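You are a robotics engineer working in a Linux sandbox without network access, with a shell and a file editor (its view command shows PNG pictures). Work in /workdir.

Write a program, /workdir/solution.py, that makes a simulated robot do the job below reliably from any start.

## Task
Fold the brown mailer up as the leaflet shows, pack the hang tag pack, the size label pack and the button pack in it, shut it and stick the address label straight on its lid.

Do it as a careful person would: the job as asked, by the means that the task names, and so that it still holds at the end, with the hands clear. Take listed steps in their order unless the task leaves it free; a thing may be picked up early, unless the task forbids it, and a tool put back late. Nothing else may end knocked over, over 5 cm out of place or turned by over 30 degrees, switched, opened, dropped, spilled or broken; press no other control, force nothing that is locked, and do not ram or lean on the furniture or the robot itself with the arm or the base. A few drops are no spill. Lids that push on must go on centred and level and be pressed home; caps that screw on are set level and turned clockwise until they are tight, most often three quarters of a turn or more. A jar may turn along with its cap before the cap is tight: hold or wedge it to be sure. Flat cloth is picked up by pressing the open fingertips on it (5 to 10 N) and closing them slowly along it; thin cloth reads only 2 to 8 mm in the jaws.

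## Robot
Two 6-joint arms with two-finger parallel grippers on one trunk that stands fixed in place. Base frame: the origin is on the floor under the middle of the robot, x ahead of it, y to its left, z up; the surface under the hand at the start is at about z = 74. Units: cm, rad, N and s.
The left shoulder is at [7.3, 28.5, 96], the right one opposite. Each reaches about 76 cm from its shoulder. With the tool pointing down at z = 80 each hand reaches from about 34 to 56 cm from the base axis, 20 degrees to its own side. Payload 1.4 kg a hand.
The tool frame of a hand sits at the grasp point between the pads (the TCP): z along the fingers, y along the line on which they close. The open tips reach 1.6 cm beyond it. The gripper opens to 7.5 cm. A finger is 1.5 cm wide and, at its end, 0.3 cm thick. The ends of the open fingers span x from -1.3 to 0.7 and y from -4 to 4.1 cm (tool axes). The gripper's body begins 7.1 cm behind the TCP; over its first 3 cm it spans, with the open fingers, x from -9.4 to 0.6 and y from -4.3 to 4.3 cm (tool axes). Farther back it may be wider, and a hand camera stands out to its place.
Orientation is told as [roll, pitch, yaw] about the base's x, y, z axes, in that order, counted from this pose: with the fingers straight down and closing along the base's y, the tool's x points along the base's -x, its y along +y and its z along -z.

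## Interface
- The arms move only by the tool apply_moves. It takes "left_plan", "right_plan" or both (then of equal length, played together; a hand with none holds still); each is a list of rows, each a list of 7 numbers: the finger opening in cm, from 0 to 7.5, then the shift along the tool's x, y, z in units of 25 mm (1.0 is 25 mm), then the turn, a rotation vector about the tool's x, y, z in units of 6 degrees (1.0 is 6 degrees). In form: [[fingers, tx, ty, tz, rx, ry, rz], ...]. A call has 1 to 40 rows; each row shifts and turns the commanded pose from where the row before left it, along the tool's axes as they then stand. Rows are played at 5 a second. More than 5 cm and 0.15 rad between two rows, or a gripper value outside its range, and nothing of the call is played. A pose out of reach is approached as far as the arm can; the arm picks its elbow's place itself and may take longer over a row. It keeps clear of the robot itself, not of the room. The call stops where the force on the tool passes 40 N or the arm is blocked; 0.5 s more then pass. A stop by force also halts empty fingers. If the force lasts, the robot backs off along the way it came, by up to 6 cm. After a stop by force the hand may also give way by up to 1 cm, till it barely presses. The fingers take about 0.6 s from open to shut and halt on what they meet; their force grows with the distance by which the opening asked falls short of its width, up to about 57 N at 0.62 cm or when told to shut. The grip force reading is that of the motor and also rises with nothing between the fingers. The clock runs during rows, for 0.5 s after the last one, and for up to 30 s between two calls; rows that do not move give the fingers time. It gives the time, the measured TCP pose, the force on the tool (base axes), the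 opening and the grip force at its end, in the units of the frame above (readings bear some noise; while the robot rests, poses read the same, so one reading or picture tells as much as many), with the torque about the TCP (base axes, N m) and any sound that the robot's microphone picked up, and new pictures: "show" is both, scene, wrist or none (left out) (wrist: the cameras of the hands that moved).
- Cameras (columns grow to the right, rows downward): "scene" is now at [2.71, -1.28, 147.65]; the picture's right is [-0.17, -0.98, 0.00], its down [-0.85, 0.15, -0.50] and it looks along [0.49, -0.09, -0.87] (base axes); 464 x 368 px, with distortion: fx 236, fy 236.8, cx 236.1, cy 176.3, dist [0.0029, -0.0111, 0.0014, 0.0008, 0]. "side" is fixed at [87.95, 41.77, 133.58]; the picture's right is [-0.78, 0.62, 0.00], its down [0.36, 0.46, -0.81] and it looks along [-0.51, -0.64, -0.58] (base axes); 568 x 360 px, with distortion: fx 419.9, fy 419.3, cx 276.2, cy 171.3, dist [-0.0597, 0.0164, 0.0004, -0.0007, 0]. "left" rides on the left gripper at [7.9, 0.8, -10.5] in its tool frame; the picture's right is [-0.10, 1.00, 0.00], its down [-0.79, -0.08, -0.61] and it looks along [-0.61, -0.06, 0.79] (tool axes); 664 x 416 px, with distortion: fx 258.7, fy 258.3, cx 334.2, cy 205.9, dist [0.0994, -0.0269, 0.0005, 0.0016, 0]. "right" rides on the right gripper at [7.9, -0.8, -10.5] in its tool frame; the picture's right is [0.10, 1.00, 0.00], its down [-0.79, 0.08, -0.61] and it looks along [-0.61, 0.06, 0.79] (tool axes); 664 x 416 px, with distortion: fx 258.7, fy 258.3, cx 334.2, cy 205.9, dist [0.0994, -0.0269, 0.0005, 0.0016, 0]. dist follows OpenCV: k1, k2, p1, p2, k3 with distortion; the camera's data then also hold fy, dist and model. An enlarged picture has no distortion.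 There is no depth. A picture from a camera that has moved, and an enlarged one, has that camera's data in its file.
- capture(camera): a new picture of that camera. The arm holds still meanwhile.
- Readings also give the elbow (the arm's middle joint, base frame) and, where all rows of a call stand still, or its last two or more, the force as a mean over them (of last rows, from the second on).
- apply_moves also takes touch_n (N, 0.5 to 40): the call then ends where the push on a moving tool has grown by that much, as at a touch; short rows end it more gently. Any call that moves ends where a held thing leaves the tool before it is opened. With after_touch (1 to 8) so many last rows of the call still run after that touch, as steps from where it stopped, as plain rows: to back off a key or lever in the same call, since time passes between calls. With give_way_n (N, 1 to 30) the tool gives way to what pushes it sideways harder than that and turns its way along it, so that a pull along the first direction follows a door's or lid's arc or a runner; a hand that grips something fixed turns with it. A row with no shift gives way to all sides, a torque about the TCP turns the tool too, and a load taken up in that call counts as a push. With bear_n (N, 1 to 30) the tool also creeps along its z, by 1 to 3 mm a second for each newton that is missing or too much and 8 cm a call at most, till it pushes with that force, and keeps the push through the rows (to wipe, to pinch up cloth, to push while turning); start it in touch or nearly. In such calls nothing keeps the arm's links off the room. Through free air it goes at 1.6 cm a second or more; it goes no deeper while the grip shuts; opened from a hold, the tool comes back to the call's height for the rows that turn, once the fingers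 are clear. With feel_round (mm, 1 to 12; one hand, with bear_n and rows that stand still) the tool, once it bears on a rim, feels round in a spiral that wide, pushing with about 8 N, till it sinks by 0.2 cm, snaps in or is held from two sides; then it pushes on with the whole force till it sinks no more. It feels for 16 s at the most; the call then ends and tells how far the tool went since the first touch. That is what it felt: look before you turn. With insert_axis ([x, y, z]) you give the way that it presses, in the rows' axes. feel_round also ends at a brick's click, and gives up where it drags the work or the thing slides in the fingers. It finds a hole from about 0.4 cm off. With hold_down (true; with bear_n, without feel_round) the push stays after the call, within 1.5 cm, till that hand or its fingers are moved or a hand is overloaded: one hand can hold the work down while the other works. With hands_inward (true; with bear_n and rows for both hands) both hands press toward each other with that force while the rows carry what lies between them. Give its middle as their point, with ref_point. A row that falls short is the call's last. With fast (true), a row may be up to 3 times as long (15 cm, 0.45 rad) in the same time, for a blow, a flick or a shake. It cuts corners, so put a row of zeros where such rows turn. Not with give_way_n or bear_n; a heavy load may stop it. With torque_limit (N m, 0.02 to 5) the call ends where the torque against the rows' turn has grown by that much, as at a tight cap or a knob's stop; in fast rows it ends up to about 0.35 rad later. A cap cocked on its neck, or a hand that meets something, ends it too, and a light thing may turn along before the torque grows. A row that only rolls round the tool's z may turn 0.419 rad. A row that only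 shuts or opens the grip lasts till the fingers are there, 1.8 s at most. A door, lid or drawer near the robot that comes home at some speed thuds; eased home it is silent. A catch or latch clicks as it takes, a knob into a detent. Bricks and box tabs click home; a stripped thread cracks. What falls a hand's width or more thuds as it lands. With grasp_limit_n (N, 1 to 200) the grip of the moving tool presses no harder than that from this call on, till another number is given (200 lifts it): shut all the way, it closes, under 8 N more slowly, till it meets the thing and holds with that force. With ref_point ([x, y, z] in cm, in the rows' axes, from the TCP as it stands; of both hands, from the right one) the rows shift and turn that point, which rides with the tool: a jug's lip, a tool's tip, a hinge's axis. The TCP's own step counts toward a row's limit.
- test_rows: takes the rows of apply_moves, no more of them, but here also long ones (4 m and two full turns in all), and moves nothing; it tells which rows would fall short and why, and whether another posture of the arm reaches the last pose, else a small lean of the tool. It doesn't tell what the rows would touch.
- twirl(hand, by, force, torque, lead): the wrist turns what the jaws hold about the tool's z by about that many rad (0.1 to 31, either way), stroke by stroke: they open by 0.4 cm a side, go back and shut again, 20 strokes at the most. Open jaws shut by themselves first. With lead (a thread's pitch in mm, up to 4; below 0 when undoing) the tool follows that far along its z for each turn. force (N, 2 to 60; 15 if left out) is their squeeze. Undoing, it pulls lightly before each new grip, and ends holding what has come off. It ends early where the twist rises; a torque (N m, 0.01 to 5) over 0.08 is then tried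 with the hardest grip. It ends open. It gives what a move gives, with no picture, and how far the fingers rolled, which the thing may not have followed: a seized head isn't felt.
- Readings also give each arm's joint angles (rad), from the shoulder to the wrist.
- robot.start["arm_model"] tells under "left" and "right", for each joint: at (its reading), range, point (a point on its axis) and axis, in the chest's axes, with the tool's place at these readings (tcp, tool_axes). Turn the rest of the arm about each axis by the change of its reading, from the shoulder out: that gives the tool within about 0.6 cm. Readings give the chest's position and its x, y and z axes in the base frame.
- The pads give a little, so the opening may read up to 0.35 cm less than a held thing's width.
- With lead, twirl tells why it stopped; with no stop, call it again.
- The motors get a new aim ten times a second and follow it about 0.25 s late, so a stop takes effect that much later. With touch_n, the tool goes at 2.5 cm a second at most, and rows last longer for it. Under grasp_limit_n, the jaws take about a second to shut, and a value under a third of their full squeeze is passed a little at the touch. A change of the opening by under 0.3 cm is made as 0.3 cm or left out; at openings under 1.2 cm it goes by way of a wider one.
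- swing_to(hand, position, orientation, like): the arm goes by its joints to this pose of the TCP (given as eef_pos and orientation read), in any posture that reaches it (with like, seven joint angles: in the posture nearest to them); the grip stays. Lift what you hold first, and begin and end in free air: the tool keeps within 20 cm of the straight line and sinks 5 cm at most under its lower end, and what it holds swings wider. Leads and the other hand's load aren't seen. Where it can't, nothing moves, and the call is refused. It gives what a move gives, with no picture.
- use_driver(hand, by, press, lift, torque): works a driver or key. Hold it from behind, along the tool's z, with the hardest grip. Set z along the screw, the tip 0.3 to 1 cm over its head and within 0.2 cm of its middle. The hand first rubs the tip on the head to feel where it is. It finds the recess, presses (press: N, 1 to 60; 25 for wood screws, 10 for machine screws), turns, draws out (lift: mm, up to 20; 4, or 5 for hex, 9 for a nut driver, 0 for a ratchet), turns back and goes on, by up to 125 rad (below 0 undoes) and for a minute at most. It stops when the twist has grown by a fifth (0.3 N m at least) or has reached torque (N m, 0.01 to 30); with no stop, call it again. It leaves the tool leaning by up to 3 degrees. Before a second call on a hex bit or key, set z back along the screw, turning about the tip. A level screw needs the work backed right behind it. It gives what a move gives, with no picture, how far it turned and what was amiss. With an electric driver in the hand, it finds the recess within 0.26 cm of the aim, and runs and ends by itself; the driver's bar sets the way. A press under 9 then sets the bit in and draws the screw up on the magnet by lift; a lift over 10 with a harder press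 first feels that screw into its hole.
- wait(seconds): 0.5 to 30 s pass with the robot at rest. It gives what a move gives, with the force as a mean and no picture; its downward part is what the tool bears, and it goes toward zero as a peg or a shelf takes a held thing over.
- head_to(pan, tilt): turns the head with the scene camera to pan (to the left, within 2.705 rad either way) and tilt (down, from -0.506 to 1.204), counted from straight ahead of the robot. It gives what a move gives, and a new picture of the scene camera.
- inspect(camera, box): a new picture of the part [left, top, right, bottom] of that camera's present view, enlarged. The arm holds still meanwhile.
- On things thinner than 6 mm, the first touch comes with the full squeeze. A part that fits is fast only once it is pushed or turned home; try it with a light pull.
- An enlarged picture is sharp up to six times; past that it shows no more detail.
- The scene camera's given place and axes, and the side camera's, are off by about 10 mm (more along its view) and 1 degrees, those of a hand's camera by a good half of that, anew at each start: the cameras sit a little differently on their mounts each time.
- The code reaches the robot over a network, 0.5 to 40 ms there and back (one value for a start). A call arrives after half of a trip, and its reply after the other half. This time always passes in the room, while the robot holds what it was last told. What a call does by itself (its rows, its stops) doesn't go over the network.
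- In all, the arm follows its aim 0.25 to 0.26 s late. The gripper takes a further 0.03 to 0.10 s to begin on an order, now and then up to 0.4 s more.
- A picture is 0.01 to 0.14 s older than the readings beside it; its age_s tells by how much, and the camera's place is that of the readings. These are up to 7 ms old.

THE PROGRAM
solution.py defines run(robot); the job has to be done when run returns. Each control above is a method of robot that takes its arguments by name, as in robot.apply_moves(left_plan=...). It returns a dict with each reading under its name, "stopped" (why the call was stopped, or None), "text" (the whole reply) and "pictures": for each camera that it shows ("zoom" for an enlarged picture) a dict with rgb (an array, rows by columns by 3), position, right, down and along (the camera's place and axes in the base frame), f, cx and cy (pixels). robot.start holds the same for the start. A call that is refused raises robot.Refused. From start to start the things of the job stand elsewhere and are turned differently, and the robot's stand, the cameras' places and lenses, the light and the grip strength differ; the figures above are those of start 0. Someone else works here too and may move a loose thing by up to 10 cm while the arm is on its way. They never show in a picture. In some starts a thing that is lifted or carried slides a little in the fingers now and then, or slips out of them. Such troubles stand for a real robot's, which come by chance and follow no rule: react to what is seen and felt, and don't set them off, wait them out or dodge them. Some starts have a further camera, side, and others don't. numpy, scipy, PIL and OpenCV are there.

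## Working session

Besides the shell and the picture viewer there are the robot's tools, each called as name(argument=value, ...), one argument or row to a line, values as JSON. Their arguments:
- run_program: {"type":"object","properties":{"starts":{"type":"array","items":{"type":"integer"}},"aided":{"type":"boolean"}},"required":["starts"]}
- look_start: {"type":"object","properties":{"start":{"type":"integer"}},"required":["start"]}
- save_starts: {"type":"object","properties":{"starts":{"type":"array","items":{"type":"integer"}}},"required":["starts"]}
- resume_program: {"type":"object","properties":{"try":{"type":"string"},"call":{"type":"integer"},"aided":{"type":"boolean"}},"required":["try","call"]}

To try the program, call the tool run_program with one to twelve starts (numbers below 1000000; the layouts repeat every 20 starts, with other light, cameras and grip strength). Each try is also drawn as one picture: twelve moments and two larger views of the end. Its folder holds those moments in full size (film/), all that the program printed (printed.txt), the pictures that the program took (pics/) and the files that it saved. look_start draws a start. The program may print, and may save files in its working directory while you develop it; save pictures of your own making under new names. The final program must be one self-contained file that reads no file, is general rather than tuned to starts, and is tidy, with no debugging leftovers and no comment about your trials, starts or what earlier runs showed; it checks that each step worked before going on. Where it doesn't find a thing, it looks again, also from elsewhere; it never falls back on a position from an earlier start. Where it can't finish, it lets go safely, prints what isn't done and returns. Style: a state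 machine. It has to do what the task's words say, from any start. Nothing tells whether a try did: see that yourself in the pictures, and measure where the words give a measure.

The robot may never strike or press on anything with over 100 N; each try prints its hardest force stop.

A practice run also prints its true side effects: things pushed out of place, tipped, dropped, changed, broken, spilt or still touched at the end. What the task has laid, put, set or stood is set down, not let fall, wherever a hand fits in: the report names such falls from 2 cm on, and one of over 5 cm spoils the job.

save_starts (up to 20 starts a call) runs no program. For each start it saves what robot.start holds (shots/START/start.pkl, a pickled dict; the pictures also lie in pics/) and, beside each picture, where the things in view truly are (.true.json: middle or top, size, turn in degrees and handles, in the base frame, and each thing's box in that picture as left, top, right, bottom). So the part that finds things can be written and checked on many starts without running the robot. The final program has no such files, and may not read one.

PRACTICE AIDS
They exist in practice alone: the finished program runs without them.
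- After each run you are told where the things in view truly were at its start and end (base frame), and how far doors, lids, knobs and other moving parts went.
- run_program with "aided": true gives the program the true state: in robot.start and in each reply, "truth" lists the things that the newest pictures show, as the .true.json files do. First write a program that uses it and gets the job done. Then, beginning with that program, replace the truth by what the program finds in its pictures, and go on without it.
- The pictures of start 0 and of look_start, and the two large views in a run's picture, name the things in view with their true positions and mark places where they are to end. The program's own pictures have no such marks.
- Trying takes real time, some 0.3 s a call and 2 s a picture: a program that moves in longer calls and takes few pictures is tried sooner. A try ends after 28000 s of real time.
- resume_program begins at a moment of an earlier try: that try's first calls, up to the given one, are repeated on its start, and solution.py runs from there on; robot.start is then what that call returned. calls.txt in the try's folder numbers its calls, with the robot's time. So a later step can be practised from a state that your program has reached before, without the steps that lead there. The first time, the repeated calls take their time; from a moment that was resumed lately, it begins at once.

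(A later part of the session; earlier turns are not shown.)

```bash
cd /workdir && cat p3_bench.py
```

```text
# ---------------------------------------------------------------- the bench

PARKED = {h: Stop(vec(25, 31 * s, TABLE + 26), down(180)) for h, s in SIDE.items()}
LOOKOUT = {h: Stop(vec(29, 20 * s - 4, TABLE + 24), yawed(-58 * s) @ ahead(28) @ down(180), 7.5) for h, s in SIDE.items()}
PACK_LOOKS = [Stop(vec(x, y, TABLE + 24), ahead(lean) @ down(180), 7.5) for x, y, lean in ((27, -28, 0), (36, -24, 25), (30, -6, 15))]
LABEL_LOOKS = [Stop(vec(x, y, TABLE + 22), ahead(20) @ down(180), 7.5) for x, y in ((38, 24), (30, 14))]
IN_SIDE_WALL = {"front ear": 89.5, "back ear": 89.5, "outer": 89.5, "top": 82, "inner": 98}
# Looks at the flat blank that calibrate the left hand: tip x, y, z from the blank, lean ahead, lean inward, camera side.
CALIBRATION_LOOKS = [
    (-4, -2, 14, 15, 45, 240), (0, 4, 16, -20, 45, 240), (-6, -3, 10, 0, -5, 220), (0, 4, 10, 35, -15, 220),
    (0, 9, 12, 5, 45, 150), (-4, 6, 13, 40, 20, 130), (-7, 6, 13, 15, -10, 90), (10, 7, 11, 35, 15, 70),
    (3, 9, 15, 35, 10, 60), (-1, 9, 13, 0, 30, 50)]


def blank_gap(pose, points):
    """The least distance from the flat blank at (x, y, yaw) to these points."""
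    local = (points - vec(*pose[:2], 0)) @ yawed(pose[2])
    return sample(OUTLINE, (local[:, :2] + GRID_ORIGIN) * GRID).min() if len(points) else np.inf


class Bench:
    """What is known of the things on the table, how they are found, and how the hands get about among them."""

    def __init__(self, robot):
        self.robot = robot
        self.hands = Hands(robot)
        self.white, self.mount, self.head_errors = {}, {}, np.zeros(6)
        self.centre, self.yaw = None, 0.0                # the mailer's frame
        self.folds = {name: 0.0 for name in PANELS}
        self.last_seen = None                            # both, as the last look found them
        self.packs = {}                                  # those on the table, by name: (centre, yaw)
        self.label = None                                # on the feeder: (centre, direction from the free end to the far one)
        self.held = {}                                   # by hand: a thing's name, and the stop at which it was taken
        self.holding = {}                                # the stop of a hand that stays on the box while the other one works
        self.table_front, self.wall, self.leaflet = 0.0, -100.0, np.zeros((0, 3))

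    # ---- frames

    def world(self, point):
        return self.centre + np.asarray(point, float) @ yawed(self.yaw).T

    def local(self, point):
        return (point - self.centre) @ yawed(self.yaw)

    def at(self, point, R, g=None, part=TIP, push=FREE):
        """The stop that puts a part of the tool at a point, all in the mailer's frame."""
        B = yawed(self.yaw)
        return Stop(self.world(point) - B @ R @ part, B @ R, g, B @ push, part)

    def where(self, h, part=TIP):
        p, R = self.hands.pose(h)
        return self.local(p + R @ part)

    def frame(self, panel, folds):
        """A panel's turn and shift from the flat blank, with some creases at other angles than now."""
        return panel_frames({**self.folds, **folds})[panel]

    def work_place(self):
        """Where the hands reach every fold (x, y, yaw), as near as feeder, leaflet and the table's edges allow."""
        if self.folds["back"] > 30:
            return vec(40.5, max(-4.5, self.wall + 37.5), 0)
        fixed = np.vstack([self.feeder_points(), self.leaflet])
        places = [vec(x, y, 0) for x in np.arange(max(31, self.table_front + 7), 42, 0.5) for y in np.arange(max(-9, self.wall + 37), 0, 0.5)]
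        return min(places, key=lambda p: np.hypot(p[0] - 36, p[1] + 4) + 10 * max(0, 1.2 - blank_gap(p, fixed)))

    def off_place(self):
        """By how many times its tolerance the mailer is off the work place."""
        off = vec(*self.centre[:2], wrap(self.yaw)) - self.work_place()
        return np.abs(off / (1.0, 1.0, 2.5)).max()

    # ---- getting about

    def feeder_points(self):
        if self.label is None:
            return np.zeros((0, 3))
        centre, yaw = self.label
        feeder = block(centre + yawed(yaw) @ vec(FEEDER_BEHIND, 0, -FEEDER[2] / 2), yaw, FEEDER, 1.5)
        return np.vstack([feeder, block(centre, yaw, LABEL, 1.5)])

    def pack_points(self, but=None):
        return np.vstack([np.zeros((0, 3))] + [block(*place, PACKS[name].size, 1.2) for name, place in self.packs.items() if name != but])

    def obstacles(self, but=None):
        frames = panel_frames(self.folds)
        mailer = [self.world(points @ frames[name][0].T + frames[name][1]) for name, points in PANEL_POINTS.items() if name != but]
        return cKDTree(np.vstack(mailer + [self.feeder_points(), self.pack_points(but)]))

    def clearance(self, h, postures, g, obstacles, tips=True, load=0.0):
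        """The least room that a hand has in these postures; load is the radius of what it holds."""
        hands, least = self.hands, np.inf
        others, their_radii = hands.arm[OTHER[h]].spheres(hands.want[OTHER[h]], hands.opening[OTHER[h]])
        for q in postures:
            centres, radii = hands.arm[h].spheres(q, g, tips)
            if load:
                centres, radii = np.vstack([centres, hands.arm[h].true_pose(q)[0]]), np.r_[radii, load]
            x, y, z = centres.T
            gaps = [z - TABLE + 0.5, y - self.wall - 1, np.maximum(x - PLATFORM_FRONT, z - PLATFORM_TOP), obstacles.query(centres)[0] - 0.3,
                    (np.linalg.norm(centres[:, None] - others, axis=2) - their_radii).min(1) - 1]
            least = min(least, (np.min(gaps, 0) - radii).min())
        return least

    def room_at(self, h, stops, obstacles, tips=False):
        """The least room that a hand has at these stops, or far below zero where it doesn't reach one."""
        hands, least = self.hands, np.inf
        for stop in stops:
            if (least := min(least, hands.leeway(h, stop, 0.1))) < -3:
                return least
        return min(least, self.clearance(h, [hands.solve(h, stop.p, stop.R, hands.want[h]) for stop in stops], stops[0].g, obstacles, tips))

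    def eased(self, h, stop):
        """The stop with the tool leaning as much farther ahead as the arm needs to reach it."""
        point = stop.p + stop.R @ stop.part
        leaning = (stop._replace(p=point - R @ stop.part, R=R) for R in (ahead(lean) @ stop.R for lean in range(0, 40, 5)))
        return next((option for option in leaning if self.hands.reaches(h, option, 0.02)), stop)

    def travel(self, h, stop, load=0.0):
        """Takes a hand through free air to a stop, by the simplest way that has room."""
        hands, arm, obstacles = self.hands, self.hands.arm[h], self.obstacles()
        g = hands.opening[h] if stop.g is None else stop.g
        start, end = hands.want[h], hands.solve(h, stop.p, stop.R, hands.want[h])
        if np.abs(end - start).max() < 0.01 and g == hands.opening[h]:
            return

        def shifted(q, *shift):
            p, R = arm.true_pose(q)
            return arm.solve(p + shift, R, q)[0]

        def routes():
            yield [end]
            aside = hands.solve(h, *PARKED[h][:2], start)
            for up, back, out in ((5, 0, 0), (10, 3, 0), (6, 6, 0), (6, 2, 8), (16, 5, 0), (10, 8, 10)):
                first, last = (shifted(q, -back, out * SIDE[h], up) for q in (start, end))
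                yield from ([first, end], [last, end], [first, last, end], [first, aside, last, end])

        def room(route):
            legs = [np.linspace(a, b, int(np.abs(b - a).max() / 0.1) + 3)[1:] for a, b in zip([start] + route, route)]
            return self.clearance(h, np.vstack(legs), max(g, hands.width(h)), obstacles, load=load)

        enough, best = min(2.0, room([start]) - 0.2, self.clearance(h, [end], max(g, hands.width(h)), obstacles, load=load) - 0.2), None
        for route in routes():
            found = room(route)
            if best is None or found > best[0] + 0.1:
                best = found, route
            if found >= enough:
                break
        hands.swing(h, best[1], g)
        if np.linalg.norm(hands.pose(h)[0] - stop.p) > 2.5:
            hands.resync(h)
            raise Trouble(f"the {h} hand was held back on its way")

    def move(self, h, stops, **how):
        return self.hands.move(**{h: stops}, **how)

    def park(self):
        for h in SIDE:
            self.travel(h, PARKED[h])

    # ---- looking

    def head_view(self, picture):
        view = View(picture, self.white.get("scene"))
        self.white["scene"] = view.white
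        view.p, view.R = head_pose(view, self.head_errors)
        return view

    def overview(self):
        self.hands.last = self.robot.head_to(pan=0.0, tilt=1.05)
        return self.head_view(self.hands.last["pictures"]["scene"])

    def close_up(self, overview, points, border=4):
        pixels = overview.pixels(np.asarray(points))
        low, high = pixels.min(0) - border, pixels.max(0) + border
        half = max((high - low) / overview.size).clip(1 / 6, 1) * overview.size / 2
        middle = np.clip((low + high) / 2, half, overview.size - half)
        box = [int(x) for x in np.r_[middle - half, middle + half]]
        return self.head_view(self.robot.inspect(camera="scene", box=box)["pictures"]["zoom"])

    def hand_view(self, h):
        self.hands.last = self.hands.rest(h, rows=1, show="wrist")
        view, (p, R) = View(self.hands.last["pictures"][h], self.white[h]), self.hands.pose(h)
        place, axes = mounted(self.mount[h], self.hands.arm[h].errors)
        view.p, view.R = p + R @ place, R @ axes
        return view

    def find_blank(self, with_head=False):
        overview = self.overview()
        self.centre, self.yaw, share = search_blank(overview)
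        if share < 0.5:
            raise Trouble("the flat mailer is not in view")
        view = self.close_up(overview, self.world([(u, v, 0) for *_, outline in PANELS.values() for u, v in outline]))
        self.centre, self.yaw, errors, share = fit_blank(view, self.centre, self.yaw, with_head)
        self.head_errors += errors
        return share

    def calibrate_hand(self, h):
        """Fits an arm's errors to what its camera sees of the flat blank; gives the share of the rim that fits."""
        hands, shots = self.hands, []
        middle = np.clip(self.centre, (35, -6, TABLE), (41, 1, TABLE))
        stops = [Stop(middle + vec(x, y * SIDE[h], z) - tool(h, *lean) @ TIP, tool(h, *lean), 7.5) for x, y, z, *lean in CALIBRATION_LOOKS]
        for stop in stops + [LOOKOUT[h]]:
            self.travel(h, stop)
            shots.append((hands.rest(h, show="wrist")["pictures"][h], hands.joints(h)))
        self.white[h] = np.median([View(picture).white for picture, _ in shots], 0)
        shots = [(View(picture, self.white[h]), q) for picture, q in shots]
        p, R = hands.reading(h)
        self.mount[h] = R.T @ (shots[-1][0].p - p), R.T @ shots[-1][0].R
        hands.arm[h].errors, share = fit_arm(hands.arm[h], shots, self.mount[h], hands.width(h), self.centre, self.yaw)
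        self.travel(h, PARKED[h])
        return share

    def find_bounds(self):
        """The table's front edge, the wall at its right edge and the foot of the leaflet."""
        self.table_front, self.wall, self.leaflet = table_bounds(self.overview())

    def spot(self, search, fit, h=None):
        """The first of a search's finds that an exact fit bears out, in the view of a hand or in close-ups from the head."""
        view = self.hand_view(h) if h else self.overview()
        for rough in search(view):
            if found := fit(view if h else self.close_up(view, block(*rough, (14, 14, 2))), *rough):
                return found

    def find_packs(self, names):
        """Looks for these packs with the head, and for those that it misses with the right hand's camera."""
        self.park()
        self.packs = {name: place for name, place in self.packs.items() if name not in names}
        for stop in [None] + PACK_LOOKS:
            for name in [name for name in names if name not in self.packs]:
                if stop:
                    self.travel("right", stop)
                if found := self.spot(lambda view: search_pack(view, name), lambda view, *rough: fit_pack(view, name, *rough), stop and "right"):
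                    self.packs[name] = found

    def find_label(self):
        """Looks for the label on its feeder with the head, and if need be with the left hand's camera."""
        self.park()
        for stop in [None] + LABEL_LOOKS:
            if stop:
                self.travel("left", stop)
            if found := self.spot(search_label, fit_label, stop and "left"):
                self.label = found
                return
        raise Trouble("the label is not in view")

    def locked(self, h):
        return self.folds[h + " outer"] > 80 and self.folds[h + " top"] + self.folds[h + " inner"] > 160

    def loose_creases(self):
        """All creases but those that a finished side wall holds."""
        fixed = [name for h in SIDE if self.locked(h) for name in ("front", "back", *(f"{h} {part}" for part in IN_SIDE_WALL))]
        return [name for name in NAMES if name not in fixed]

    def look(self, *changed):
        """Measures the mailer's place and creases with the head and the free hands; the changed creases may stand at any angle.

        Gives the head's view.
        """
        free = [h for h in SIDE if h not in self.holding]
        for h in free:
            self.travel(h, LOOKOUT[h]._replace(g=None if h in self.held else 7.5))
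        guesses = [np.r_[self.centre[:2], self.yaw, [self.folds[name] for name in NAMES]]]
        if self.last_seen is not None and abs(self.last_seen - guesses[0]).max() > 5:
            guesses.append(self.last_seen)
        overview = self.overview()
        extent = np.vstack([Shape(x).corners for x in guesses + [shift_mailer(CardView(overview), guesses[0])]])
        views = [self.close_up(overview, extent, 10)] + [self.hand_view(h) for h in free]
        uncovered = 0.8 if self.holding else 1.0
        x, share = track_mailer(views, guesses, changed)
        if share < 0.8 * uncovered:
            x, share = max((x, share), track_mailer(views, guesses, [*changed, *self.loose_creases()]), key=lambda fit: fit[1])
        if share < 0.55 * uncovered:
            raise Trouble("the mailer is not clearly seen")
        self.last_seen, self.centre, self.yaw, self.folds = x, vec(*x[:2], TABLE), x[2], dict(zip(NAMES, x[3:]))
        for h in filter(self.locked, SIDE):
            self.folds.update({f"{h} {part}": angle for part, angle in IN_SIDE_WALL.items()}, front=89)
        return views[0]
```

```bash
cd /workdir && cat p4_fold.py
```

```text
# ---------------------------------------------------------------- folding

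def moment(stiffness, angle, rest=-np.inf):
    """What a crease holds against being bent to an angle (N cm): it is a spring until it yields."""
    return stiffness * np.clip(angle - rest, 0, 0.4 * angle + 9.6)


def sprung_back(angle):
    """Where a crease comes to rest after it was bent to an angle."""
    return 0.6 * (angle - 16)


def landing(stop):
    """The stops that bring a hand down slowly, since a bump counts as a high force."""
    hovering = [stop._replace(p=stop.p + up * UP, push=FREE) for up in (1.2, 0.8, 0.5, 0.25, 0)]
    return hovering + [stop._replace(push=share * stop.push) for share in (0.15, 0.35, 1)]


class Folder(Bench):
    """The hands' work on the mailer. Each step leaves in self.folds what it expects the creases to be."""

    # ---- holding and letting go

    def press_on(self, h, spot, R, force):
        self.travel(h, self.at((*spot, 5), R, 0, CORNER))
        self.move(h, landing(self.at((*spot, CARD), R, 0, CORNER, -force * UP)))

    def lift_off(self, h, up=8):
        p, R = self.hands.goal(h)
        self.move(h, [Stop(p, R), Stop(p + up * UP, R)])

    def pinch_wall(self, h, force=10):
        """Takes a finished side wall between the fingers and presses it on the table."""
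        def astride(z, g, n=0):
            return self.at((1 - 0.7 * (z - 3), 8.5 * SIDE[h], z), ahead(35) @ down(180), g, TIP, -n * UP)

        self.travel(h, astride(10, 3.5))
        self.move(h, astride(3, 3.5))
        self.hands.rest(h, 0)
        self.holding[h] = astride(3, 0, force)
        self.move(h, self.holding[h])

    def let_go(self, h, back=9):
        hands = self.hands
        p, R = hands.pose(h)
        self.holding.pop(h, None)
        self.move(h, Stop(p, R))
        hands.rest(h, min(7.5, max(3.0, hands.width(h) + 1)), options=dict(grasp_limit_n=200))
        while back > 1 and not hands.reaches(h, Stop(p - back * R[:, 2], R)):
            back -= 1
        self.move(h, Stop(p - back * R[:, 2], R))

    def press_ridge(self, h):
        """Holds the box down with the fingertips astride the outer corner of a side wall."""
        s, R = SIDE[h], tool(h, 8, 55, 180)
        upper = vec(0, np.sign(R[2, 1]) * 0.65, 1.6)
        stops = [self.at((-1, s * (8.25 + out), WALL_TOP + up), R, 1.3, upper, n * vec(0, -0.12 * s, -1))
                 for up, out, n in ((4, 4, 0), (0.5, 2, 0), (0.4, -0.2, 0), (0, -0.2, 3), (0, 0, 16))]
        self.travel(h, stops[0])
        self.move(h, stops[1:])

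    # ---- flaps that lie on the table

    def stroke(self, h, flap, choices, out, length, angle, most_lean):
        """One fingertip stands on the card behind a crease. The other closes on the flap's edge and takes it up as the hand leans back.

        choices are pairs of a point on the crease and a tool attitude, the squarest first, which a flat flap needs.
        Gives the angle at which the flap is to come to rest.
        """
        hands, out, obstacles = self.hands, vec(*out, 0), self.obstacles(but=flap)
        axis, press = np.cross(out, UP), -13 * UP
        reach, height = length * vec(*cos_sin(angle))

        def heel(g):
            return vec(0.6, -np.sign(R[:, 1] @ out) * g / 2, 1.6)

        def stand(lean, g, push=FREE, up=0.0, asked=None):
            return self.at(foot + up * UP, rot(axis * np.radians(lean)) @ R, asked or g, heel(g), push)

        def footing():
            return vec(*self.where(h, heel(hands.width(h)))[:2], CARD)

        def by_leaning(base, asked):
            stops = []
            for lean in np.r_[1, np.linspace(0, most_lean, most_lean // 8 + 2)[1:]]:
                c, s = cos_sin(lean)
                stops.append(stand(lean, base * c + np.sqrt(max(1, length ** 2 - (base * s + height) ** 2)), press - 2 * out, asked=asked))
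            return stops, lean, angle + lean

        def by_closing(base):
            top = min(most_lean, 45, np.degrees(np.arcsin(min(1, (length - 1.5) / max(base, 0.1)))))
            peak, stops = min(168, 90 + top + np.degrees(np.arcsin(min(1, base * cos_sin(top)[0] / length)))), []
            for a in np.linspace(angle, peak, int(abs(peak - angle) / 8) + 2):
                lean = np.interp(a, [angle, 130, 150, 170], [0, top, top, top - 15 * (base > length - 0.3)])
                c, s = cos_sin(a - lean)
                span = base * cos_sin(lean)[0] + length * c if c > 0 else base * cos_sin(a)[1] / s
                stops.append(stand(lean, np.clip(span + 0.25, 1.25, 7.5), press - 3 * out * (a > 90)))
            return stops, lean, peak

        leans, behind = range(most_lean, 24, -5), min(7.1 - reach, length + 0.3)
        plans = list(product(choices, leans[:-1])) if angle < 5 else [(choice, lean) for lean in leans for choice in choices]
        for needed, (choice, most_lean) in product((0.2, -1), plans):
            crease, R = vec(*choice[0], CARD), choice[1]
            foot = crease - behind * out
            stops, lean, _ = by_leaning(behind, 7.5) if angle < 31 else by_closing(behind)
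            if self.room_at(h, [stand(lean, 7.5, press), stand(-4, 7.5, press - 3 * out)] + stops[::-2], obstacles) > needed:
                break
        else:
            raise Trouble(f"there is no room to raise the {flap} flap")
        tilt, footed, squeeze = (-4.5, -18 * UP - 4 * out, 9) if angle < 5 else (-3, press - 3 * out, 7)
        self.travel(h, self.eased(h, stand(-4, 7.5, up=height + 3)))
        self.move(h, landing(stand(tilt - 1, 7.5, footed)) + [stand(tilt, 7.5, footed)] * 2)
        foot = footing()
        behind = (crease - foot) @ out
        asked = behind + reach - 1.8
        if angle < 31:
            self.move(h, [stand(tilt + a, 7.1, footed, asked=asked) for a in np.linspace(0, 1.5, 6)], options=dict(grasp_limit_n=squeeze))
            foot = footing()
            if angle > 12 and hands.width(h) < asked + 0.6:
                angle = max(31, np.degrees(np.arccos(np.clip((hands.width(h) - behind) / length, 0, 1))))
        stops, lean, peak = by_leaning(hands.width(h) - reach, asked) if angle < 31 else by_closing(behind)
        self.move(h, stops + stops[-1:] * 2, turn=8.2, options=dict(grasp_limit_n=7 if angle < 31 else 16))
        foot = footing()
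        self.move(h, [stand(lean, g, press) for g in np.linspace(hands.width(h), 7.5, 4)[[1, 2, 3, 3]]], options=dict(grasp_limit_n=200))
        foot = footing()
        self.move(h, [stand(lean, 7.5), stand(lean, 7.5, up=1.5), self.eased(h, stand(lean / 2, 7.5, up=length + 2.5))], turn=8.2)
        return max(angle, sprung_back(peak))

    def crease_inner_wall(self, h):
        s, top = SIDE[h], self.folds[h + " top"]
        choices = [((-1, 15.45 * s), ahead(forward) @ down(180)) for forward in (8, 2, 15)]
        self.folds[h + " inner"] = self.stroke(h, h + " inner", choices, (0, s), 6.3, top + self.folds[h + " inner"], 55) - top

    def fold_back_ear(self, side):
        name, s = side + " back ear", SIDE[side]
        choices = [((8.3, 8.5 * s), ahead(forward) @ down(180)) for forward in (5, 10, 15, 22)]
        self.folds[name] = self.stroke("right", name, choices, (0, s), 5.15, self.folds[name], 50 if self.folds[name] < 31 else 40)

    def raise_front(self):
        choices = [((-5.67, v), leftward(skew) @ down(270)) for skew in (4, 12, 25) for v in (-3.5, 3.5)]
        self.folds["front"] = self.stroke("right", "front", choices, (-1, 0), 6.18, self.folds["front"], 50)

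    # ---- flaps that stand

    def set_front(self):
        """Pushes the front wall over with the back of a shut finger until its ears give, so that it stays upright."""
        def pushing(angle, load, off=(0, 0, 0)):
            Q, t = self.frame("front", {"front": angle})
            outward, normal = -Q[:, 0], Q[:, 2]
            R = ahead(np.interp(angle, [75, 115], [20, 38])) @ leftward(10) @ down(270)
            s = np.sign(R[:, 1] @ (normal - outward))
            flank = R @ vec(0, -s * 0.19, 0.98)
            flank = unit(flank * (1, 0, 1))
            tip = Q @ vec(-11.85, -4, 0) + t + 1.2 * (flank if flank @ normal < 0 else -outward)
            return self.at(tip + off, R, 0, vec(0, s * 0.22, 1.6), load * moment(0.374, angle) / (5 if angle > 70 else 6.18) * normal)

        start = self.folds["front"]
        self.press_on("left", (3, 6), tool("left", 20, 30, 130), 15)
        self.travel("right", pushing(start, 0, (-2, 0, 4)))
        self.move("right", [pushing(start, 0, (back, 0, 0)) for back in (-1.5, -0.7, 0)]
                  + [pushing(a, 1) for a in (72, 80, 90, 100, 110, 118, 124, 128, 131, 133) if a > start])
        for loads in ((1.2, 1.4, 1.7, 2), (2.3, 2.6, 2.9, 3.2, 3.2, 3.2)):
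            self.move("right", [pushing(133 + 3.5 * load, load) for load in loads])
        self.move("right", [pushing(*x) for x in ((138, 2), (133, 1), (120, 0.7), (100, 0.4), (80, 0), (70, 0), (70, 0, (0, 0, 5)))])
        self.folds.update({"front": 84, "left front ear": -8, "right front ear": -8})
        self.lift_off("left")

    def fold_front_ear(self, h):
        """Pinches the ear from above and turns it right round."""
        hands, s, name = self.hands, SIDE[h], h + " front ear"

        def pinching(angle, g=None, up=0.0):
            Q, t = self.frame(name, {name: angle})
            z, x = Q[:, 0], -s * Q[:, 1]
            return self.at(Q @ vec(-9.07 - up, 12.2 * s, CARD / 2) + t, np.c_[x, np.cross(z, x), z], g, CORNER)

        self.press_on(OTHER[h], (1, -13 * s), tool(OTHER[h], 10, 25, 180), 15)
        start = first = self.folds[name]
        while first < start + 45 and not hands.reaches(h, pinching(first), 0.04):
            first += 2
        R = pinching(first).R
        above, astride = (Stop(stop.p + (stop.R - R) @ CORNER, R, 4) for stop in (pinching(start, up=6), pinching(start)))
        self.travel(h, above)
        self.move(h, [astride, pinching(first, 3), pinching(first + 3, 0)])
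        hands.rest(h, 0)
        self.move(h, [pinching(a) for a in [*np.arange(first + 10, 166, 12), 166, 166, *np.linspace(166, 88, 7)]])
        hands.rest(h, 2.5, rows=1)
        self.move(h, pinching(88, 2.5, 7))
        self.folds[name] = 86
        self.lift_off(OTHER[h])

    def crease_outer_wall(self, h):
        """Pinches the raised inner wall and takes the outer wall up by it."""
        hands, s = self.hands, SIDE[h]
        start, top, rest = self.folds[h + " outer"], self.folds[h + " top"], self.folds[h + " inner"]
        steep = max(top + rest, 55 - start)

        def pinching(outer, inner, g=None, up=0.0, load=0):
            folds = {h + " outer": outer, h + " inner": inner - top}
            (Q, t), R = self.frame(h + " inner", folds), leftward(-s * (90 - outer - inner)) @ ahead(15) @ down(180)
            push = load * moment(0.255, outer, start) / 6.5 * self.frame(h + " outer", folds)[0][:, 2]
            return self.at(Q @ vec(0, 19.4 * s, CARD / 2) + t - up * R[:, 2], R, g, CORNER, push)

        self.press_on(OTHER[h], (0, -3 * s), tool(OTHER[h], 10, 32, 180), 15)
        stop, R = pinching(start, top + rest), pinching(start, steep).R
        astride = Stop(stop.p + (stop.R - R) @ CORNER, R, 4)
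        self.travel(h, Stop(astride.p - 5 * R[:, 2], R, 4))
        self.move(h, [astride, pinching(start, steep, 3), pinching(start, steep, 0)])
        hands.rest(h, 0)
        self.move(h, [pinching(a, np.interp(a, [40, 90], [steep, 25]), load=1) for a in [*np.arange(start + 10, 90, 10), 90, 90]])
        self.move(h, [pinching(*x) for x in ((75, 28), (60, 32), (46, 36))])
        hands.rest(h, 3, rows=1)
        self.move(h, pinching(46, 36, 3, 7))
        self.folds[h + " outer"] = 42
        self.lift_off(OTHER[h])

    def hold_back_up(self):
        """Cranks the back wall up by its ears, hand over hand; the left hand then keeps it up and the box down.

        While both hands have an ear they take the mailer farther out, where the side walls can be pressed.
        """
        hands = self.hands

        def take_ear(h):
            name = h + " back ear"
            riding = self.frame(name, {name: 90})[0].T @ ahead(3) @ down(180)

            def pinching(angle, g=None, back=0.0, press=0.0, ear=self.folds[name]):
                Q, t = self.frame(name, {"back": angle, name: ear})
                return self.at(Q @ (vec(9.3, 10.3 * SIDE[h], CARD / 2) - back * riding[:, 2]) + t, Q @ riding, g, TIP, -press * UP)

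            self.travel(h, pinching(self.folds["back"], 4, 7))
            self.move(h, pinching(self.folds["back"], 4))
            hands.rest(h, 0, rows=1)
            return pinching

        right = None
        if self.folds["back"] < 36:
            right = take_ear("right")
            self.move("right", [right(a, press=1.5) for a in np.linspace(self.folds["back"], 46, 7)])
            self.folds["back"] = 46
        left = take_ear("left")
        if right:
            self.centre, self.yaw = vec(*self.work_place()[:2] - (1, 0), TABLE), 0.0
            hands.move(step=1, turn=3, left=[left(46, press=1)] * 2, right=[right(46, press=1)] * 2)
            self.move("right", right(46, 0))
            hands.rest("right", 3, rows=1)
            self.move("right", right(46, 3, 8))
            self.travel("right", PARKED["right"])
        held = left(86, press=8, ear=87)
        tip, edge = yawed(self.yaw) @ leftward(2.5) @ yawed(-self.yaw), self.world((0, 8.83, 0.1))
        self.holding["left"] = held._replace(p=edge + tip @ (held.p - edge), R=tip @ held.R)
        self.move("left", [left(a, press=2) for a in np.linspace(self.folds["back"], 86, 7)] + [held, self.holding["left"]])
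        self.folds["back"] = 86

    def roll_wall(self, h):
        """One fingertip rolls the inner wall over the ears while the other backs the outer wall; then the palm presses the tabs home."""
        hands, s, forward, radius = self.hands, SIDE[h], ahead(46) @ down(180), 4.3
        outer0, top0, inner0 = (self.folds[f"{h} {name}"] for name in ("outer", "top", "inner"))

        def rolling(outer, top, inner, off=0.0, load=1):
            outer, top, inner = max(outer, outer0), max(top, top0), max(top + inner, top0 + inner0) - max(top, top0)
            folds = {h + " outer": outer, h + " top": top, h + " inner": inner}
            (Q, t), (P, c) = self.frame(h + " inner", folds), self.frame(h + " outer", folds)
            lead = Q @ vec(2.7, s * (15.81 + radius), 0) + t
            across = lead - (P @ vec(2.7, s * 11.4, -0.1) + c)
            lean = np.clip(np.degrees(np.arctan2(across[2], -s * across[1])), 2, np.interp(outer, [45, 85], [38, 54]))
            g = np.clip(across @ P[:, 2] / cos_sin(lean + outer - 90)[0], np.clip(np.linalg.norm(across), 1.3, 5), 7.5)
            closing = np.clip((top + inner - 125) / 30, 0, 1)
            push = (1 - closing) * moment(0.24, inner, inner0 - 3) / radius * Q[:, 2] + (outer > 85) * vec(0.3, -1.5 * s, -2 * closing)
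            return self.at(lead - off * Q[:, 2], leftward(-s * lean) @ forward, g, vec(0.3, -s * g / 2, 1.6), load * push)

        def astride(z, g, force=0, u=2.7):
            return self.at((u, s * 8.45, z), forward, g, TIP, -force * UP)._replace(part=PALM)

        clear = rolling(0, 0, 0, off=2, load=0)
        self.travel(h, clear._replace(p=clear.p + yawed(self.yaw) @ vec(-3, 2 * s, 6)))
        self.move(h, [clear._replace(p=clear.p + yawed(self.yaw) @ vec(-2, 1.5 * s, 1)), clear, rolling(0, 0, 0, load=0)])
        self.move(h, [rolling(*x) for x in ((55, 3, 36), (70, 6, 44), (85, 8, 60), (88, 10, 74), (89, 12, 88))])
        self.move(h, [rolling(*x) for x in ((89, 12, 104), (89, 12, 118), (89, 18, 126), (90, 32, 125), (90, 48, 124))])
        self.move(h, [astride(2.2, 1.3, 6), astride(1.9, 1.3, 12), astride(1.9, 1.3, 12)])
        home = self.seat_tabs(h)
        self.folds.update(zip((h + " outer", h + " top", h + " inner"), (90, 85, 95) if home else (52, 36, 75)))
        self.move(h, [Stop(*hands.pose(h), 1.3, -3 * UP, PALM), astride(2.7, 1.3)], options=dict(grasp_limit_n=200))
        self.move(h, [astride(2.7, 3 if home else 7)] * 3 + [astride(11, None, u=-4.3)])

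    def seat_tabs(self, h):
        """With the palm on the wall's top, the fingers bring the tabs over their slots; the palm presses ever harder until they click."""
        hands = self.hands

        def press(force, g, limit=200):
            self.move(h, [Stop(*hands.pose(h), g, force * vec(0, -0.12 * SIDE[h], -1), PALM)] * 3, options=dict(grasp_limit_n=limit))
            self.note(f'p{force:.0f},{g}', h)
            return np.linalg.norm(hands.last[h + "_contact_force"])

        hands.clicks = 0
        press(22, 1.3)
        for _ in range(3):
            press(12, 1.3)
            press(12, 0, 25)
            force = 23
            press(force, 0, 25)
            while (felt := press(force, 1.3)) < 36 and hands.clicks < 2 and force < 50:
                force += np.clip(37 - felt, 0, 8) / 2 + 0.5
            if hands.clicks >= 2:
                return True
        return False

    def note(self, *a): pass

    # ---- the lid

    def crease_wings(self):
        """Both hands pinch the lid's wings and turn them in, one after the other."""
        c, s = cos_sin(48)

        def pinching(h, angle, g=None, back=0.0, turn=0.0):
            z, x = vec(-c, -SIDE[h] * s, 0), vec(-s, SIDE[h] * c, 0)
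            Q, t = self.frame(h + " wing", {h + " wing": angle})
            R = Q @ leftward(SIDE[h] * turn) @ np.c_[x, np.cross(z, x), z]
            return self.at(Q @ (vec(19.37, SIDE[h] * 11.56, CARD / 2) - back * z) + t, R, g)

        def both(angles, *how):
            self.hands.move(**{h: [pinching(h, a, *how) for a in angles[h]] for h in SIDE})

        start, rest = {h: self.folds[h + " wing"] for h in SIDE}, sprung_back(120)
        for h in SIDE:
            self.travel(h, pinching(h, start[h], 4, 5, 12))
        both({h: [start[h]] for h in SIDE}, 4)
        both({h: [start[h]] * 4 for h in SIDE}, 0)
        both({"left": np.linspace(start["left"], 90, 11).clip(None, 30), "right": np.linspace(start["right"], 132, 11).clip(None, 120)})
        both({"left": [30] * 6, "right": np.linspace(120, 50, 6)})
        both({"left": np.linspace(36, 132, 9).clip(None, 120), "right": [50] * 9})
        both({"left": np.linspace(120, rest, 5), "right": np.linspace(50, rest, 5)})
        both({h: [rest] * 2 for h in SIDE}, 2.5)
        both({h: [rest] for h in SIDE}, 2.5, 6)
        self.folds.update({h + " wing": rest for h in SIDE})

    def flatten_wings(self):
        """With one finger behind the lid, each hand wipes its wing round and pinches it flat, so that it stays square."""
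        Q, t = self.frame("lid", {"back": 88})

        def wiping(h, angle, slack, load=1.0, out=0.0, up=0.0, radius=4.2):
            rest = self.folds[h + " wing"]
            c, s = cos_sin(rest if angle is None else angle)
            depth = radius * s - CARD / 2 * c + CARD / 2
            g = np.clip(depth + slack, 0, 7.5)
            point = Q @ vec(18.97 + up, SIDE[h] * (7.66 + radius * c + CARD / 2 * s + out), depth - max(g, 0.6) / 2) + t
            push = load * moment(0.22, angle or 0, rest) / radius * s
            return self.at(point, tool(h, 5 + 2 * up, 55, 90), g, vec(-0.55, 0, 1.6), vec(0, -SIDE[h] * push, 0))

        def both(steps, **how):
            self.hands.move(**{h: [wiping(h, *step) for step in steps] for h in SIDE}, **how)

        for h in SIDE:
            self.travel(h, wiping(h, None, 2.5, 0, 5, 4))
        both([(None, 2.5, 0, 2.5), (None, 2.5, 0)])
        both([step for step in ((75, 2.3), (90, 2), (105, 1.8), (118, 1.5), (130, 1.1), (140, 0.7)) if step[0] > self.folds["left wing"]])
        both([(150, 0.3, 0.7), (160, 0, 0.3), (170, -2, 0)], options=dict(grasp_limit_n=15))
        both([(172, -2, 0)] * 6)
        both([(164, 0.3, 0), (152, 0.6, 0.3), (138, 0.9, 0.3), (125, 1.2, 0, 0, 0, 5), (115, 1.2, 0, 1, 0, 6.6)], options=dict(grasp_limit_n=200))
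        both([(90, 1.2, 0, 3, 0, 6.2), (90, 1.2, 0, 6, 3, 6.2)])
        self.folds.update({h + " wing": 90 for h in SIDE})

    def crease_tuck(self):
        """Pinches the tuck flap from above and bends it forward."""
        hands, lid0, tuck0 = self.hands, self.folds["lid"], self.folds["tuck"]

        def pinching(lid, tuck, lean, g=0.0, off=-CARD / 2, up=0.0):
            Q, t = self.frame("tuck", {"lid": lid, "tuck": max(tuck, tuck0)})
            R = ahead(lean) @ down(270)
            return self.at(Q @ vec(26.85 + up, 0, -off) + t, R, g, vec(0, np.sign(R[0, 1]) * g / 2, 1.6))

        top = 85
        while top > 60 and not hands.reaches("right", pinching(-15, top, top - 15), 0.06):
            top -= 3
        self.press_ridge("left")
        self.travel("right", pinching(lid0, 0, 35, 4, 2, 4))
        self.move("right", [pinching(lid0, *x) for x in ((0, 30, 4, 1.8), (8, 28, 2.5, 0.6), (16, 26, 1.2, 0.2), (25, 25))])
        hands.rest("right", 0)
        bends = (-5, 36), (-9, 47), (-13, 58), (-15, top), (-15, top), (-9, 55), (-3, 45), (0, 36)
        self.move("right", [pinching(lid, tuck, lid + tuck) for lid, tuck in bends])
        self.move("right", [pinching(0, 36, 36, 4, 1.85, up) for up in (0, 0, 3)])
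        self.folds["tuck"] = 33
        self.lift_off("left")

    def shut_lid(self):
        """The front fingertip curls the tuck flap in and draws the lid down; the rear one lands on the lid and presses it home."""
        g, radius, v = 5.4, 3.7, 1.5
        lid0, tuck0 = self.folds["lid"], self.folds["tuck"]
        rear = vec(0, np.sign(down(270)[0, 1]) * g / 2, 1.6)

        def touches(lid, tuck, clear=0.0, off=0.0, up=0.0):
            """Where the front fingertip is on the flap, and how far from its crease the rear one is on the lid."""
            folds = {"back": 90, "lid": lid, "tuck": tuck}
            (Q, t), (L, e) = self.frame("tuck", folds), self.frame("lid", folds)
            front = Q @ vec(22.95 + radius + up, v, -off) + t
            along, _, depth = L.T @ (front - e)
            along -= np.sqrt(max(0, g * g - (depth + clear) ** 2))
            return front, L @ vec(along, v, -clear) + e, along - 11.97, Q, L

        def curling(lid, tuck, clear=0.0, lean=None, load=1, off=0.0, up=0.0):
            front, back, lever, Q, L = touches(lid, tuck, clear, off, up)
            (c, s), on_tuck = cos_sin(tuck), moment(0.33, tuck, tuck0) / radius
            lacking = moment(0.65, lid, lid0) - on_tuck * (radius + 11 * c)
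            push = on_tuck * Q[:, 2] + (lacking / max(11 * s, 5) * Q[:, 0] if clear else lacking / lever * L[:, 2])
            lean = np.degrees(np.arctan2(*(back - front)[[2, 0]])) if lean is None else lean
            return self.at(front, ahead(lean) @ down(270), g, rear * (1, -1, 1), load * push)

        def pressing(lid, load=1.0, lean=-4, off=0.0):
            lever, (L, e) = touches(69, 111)[2], self.frame("lid", {"back": 90, "lid": lid})
            return self.at(L @ vec(11.97 + lever, v, -off) + e, ahead(lean) @ down(270), g, rear, load * moment(0.65, lid, lid0) / lever * L[:, 2])

        self.press_ridge("left")
        self.travel("right", curling(lid0, tuck0, 1, 30, 0, 2, 2.5))
        self.move("right", [curling(lid0, tuck0, 1, 28, 0, 1.5), curling(lid0, tuck0, 1, 24, 0, 0.2)])
        self.move("right", [curling(max(lid, lid0), max(tuck, tuck0 + more), 1, lean) for lid, tuck, more, lean in ((14, 45, 8, 20), (28, 55, 14, 16), (36, 65, 18, 14))])
        self.move("right", [curling(*x) for x in ((40, 80, 1.2), (42, 92, 1), (43, 102, 0.7), (45, 107), (45, 108), (45, 108))])
        self.move("right", [curling(*x) for x in ((52, 114), (58, 114), (58, 114), (64, 113), (69, 111), (69, 111))])
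        self.move("right", [pressing(*x) for x in ((71, 1, 20), (73, 1, 8), (75,), (82, 1.5), (82, 1.5), (89, 1.8), (89, 1.8), (92, 2.7), (92, 2.7), (92, 2.7))])
        self.move("right", [pressing(90, 0), pressing(88, 0, off=3), pressing(88, 0, off=8)])
        self.folds.update({"lid": 91, "tuck": 88})
        self.lift_off("left")
```

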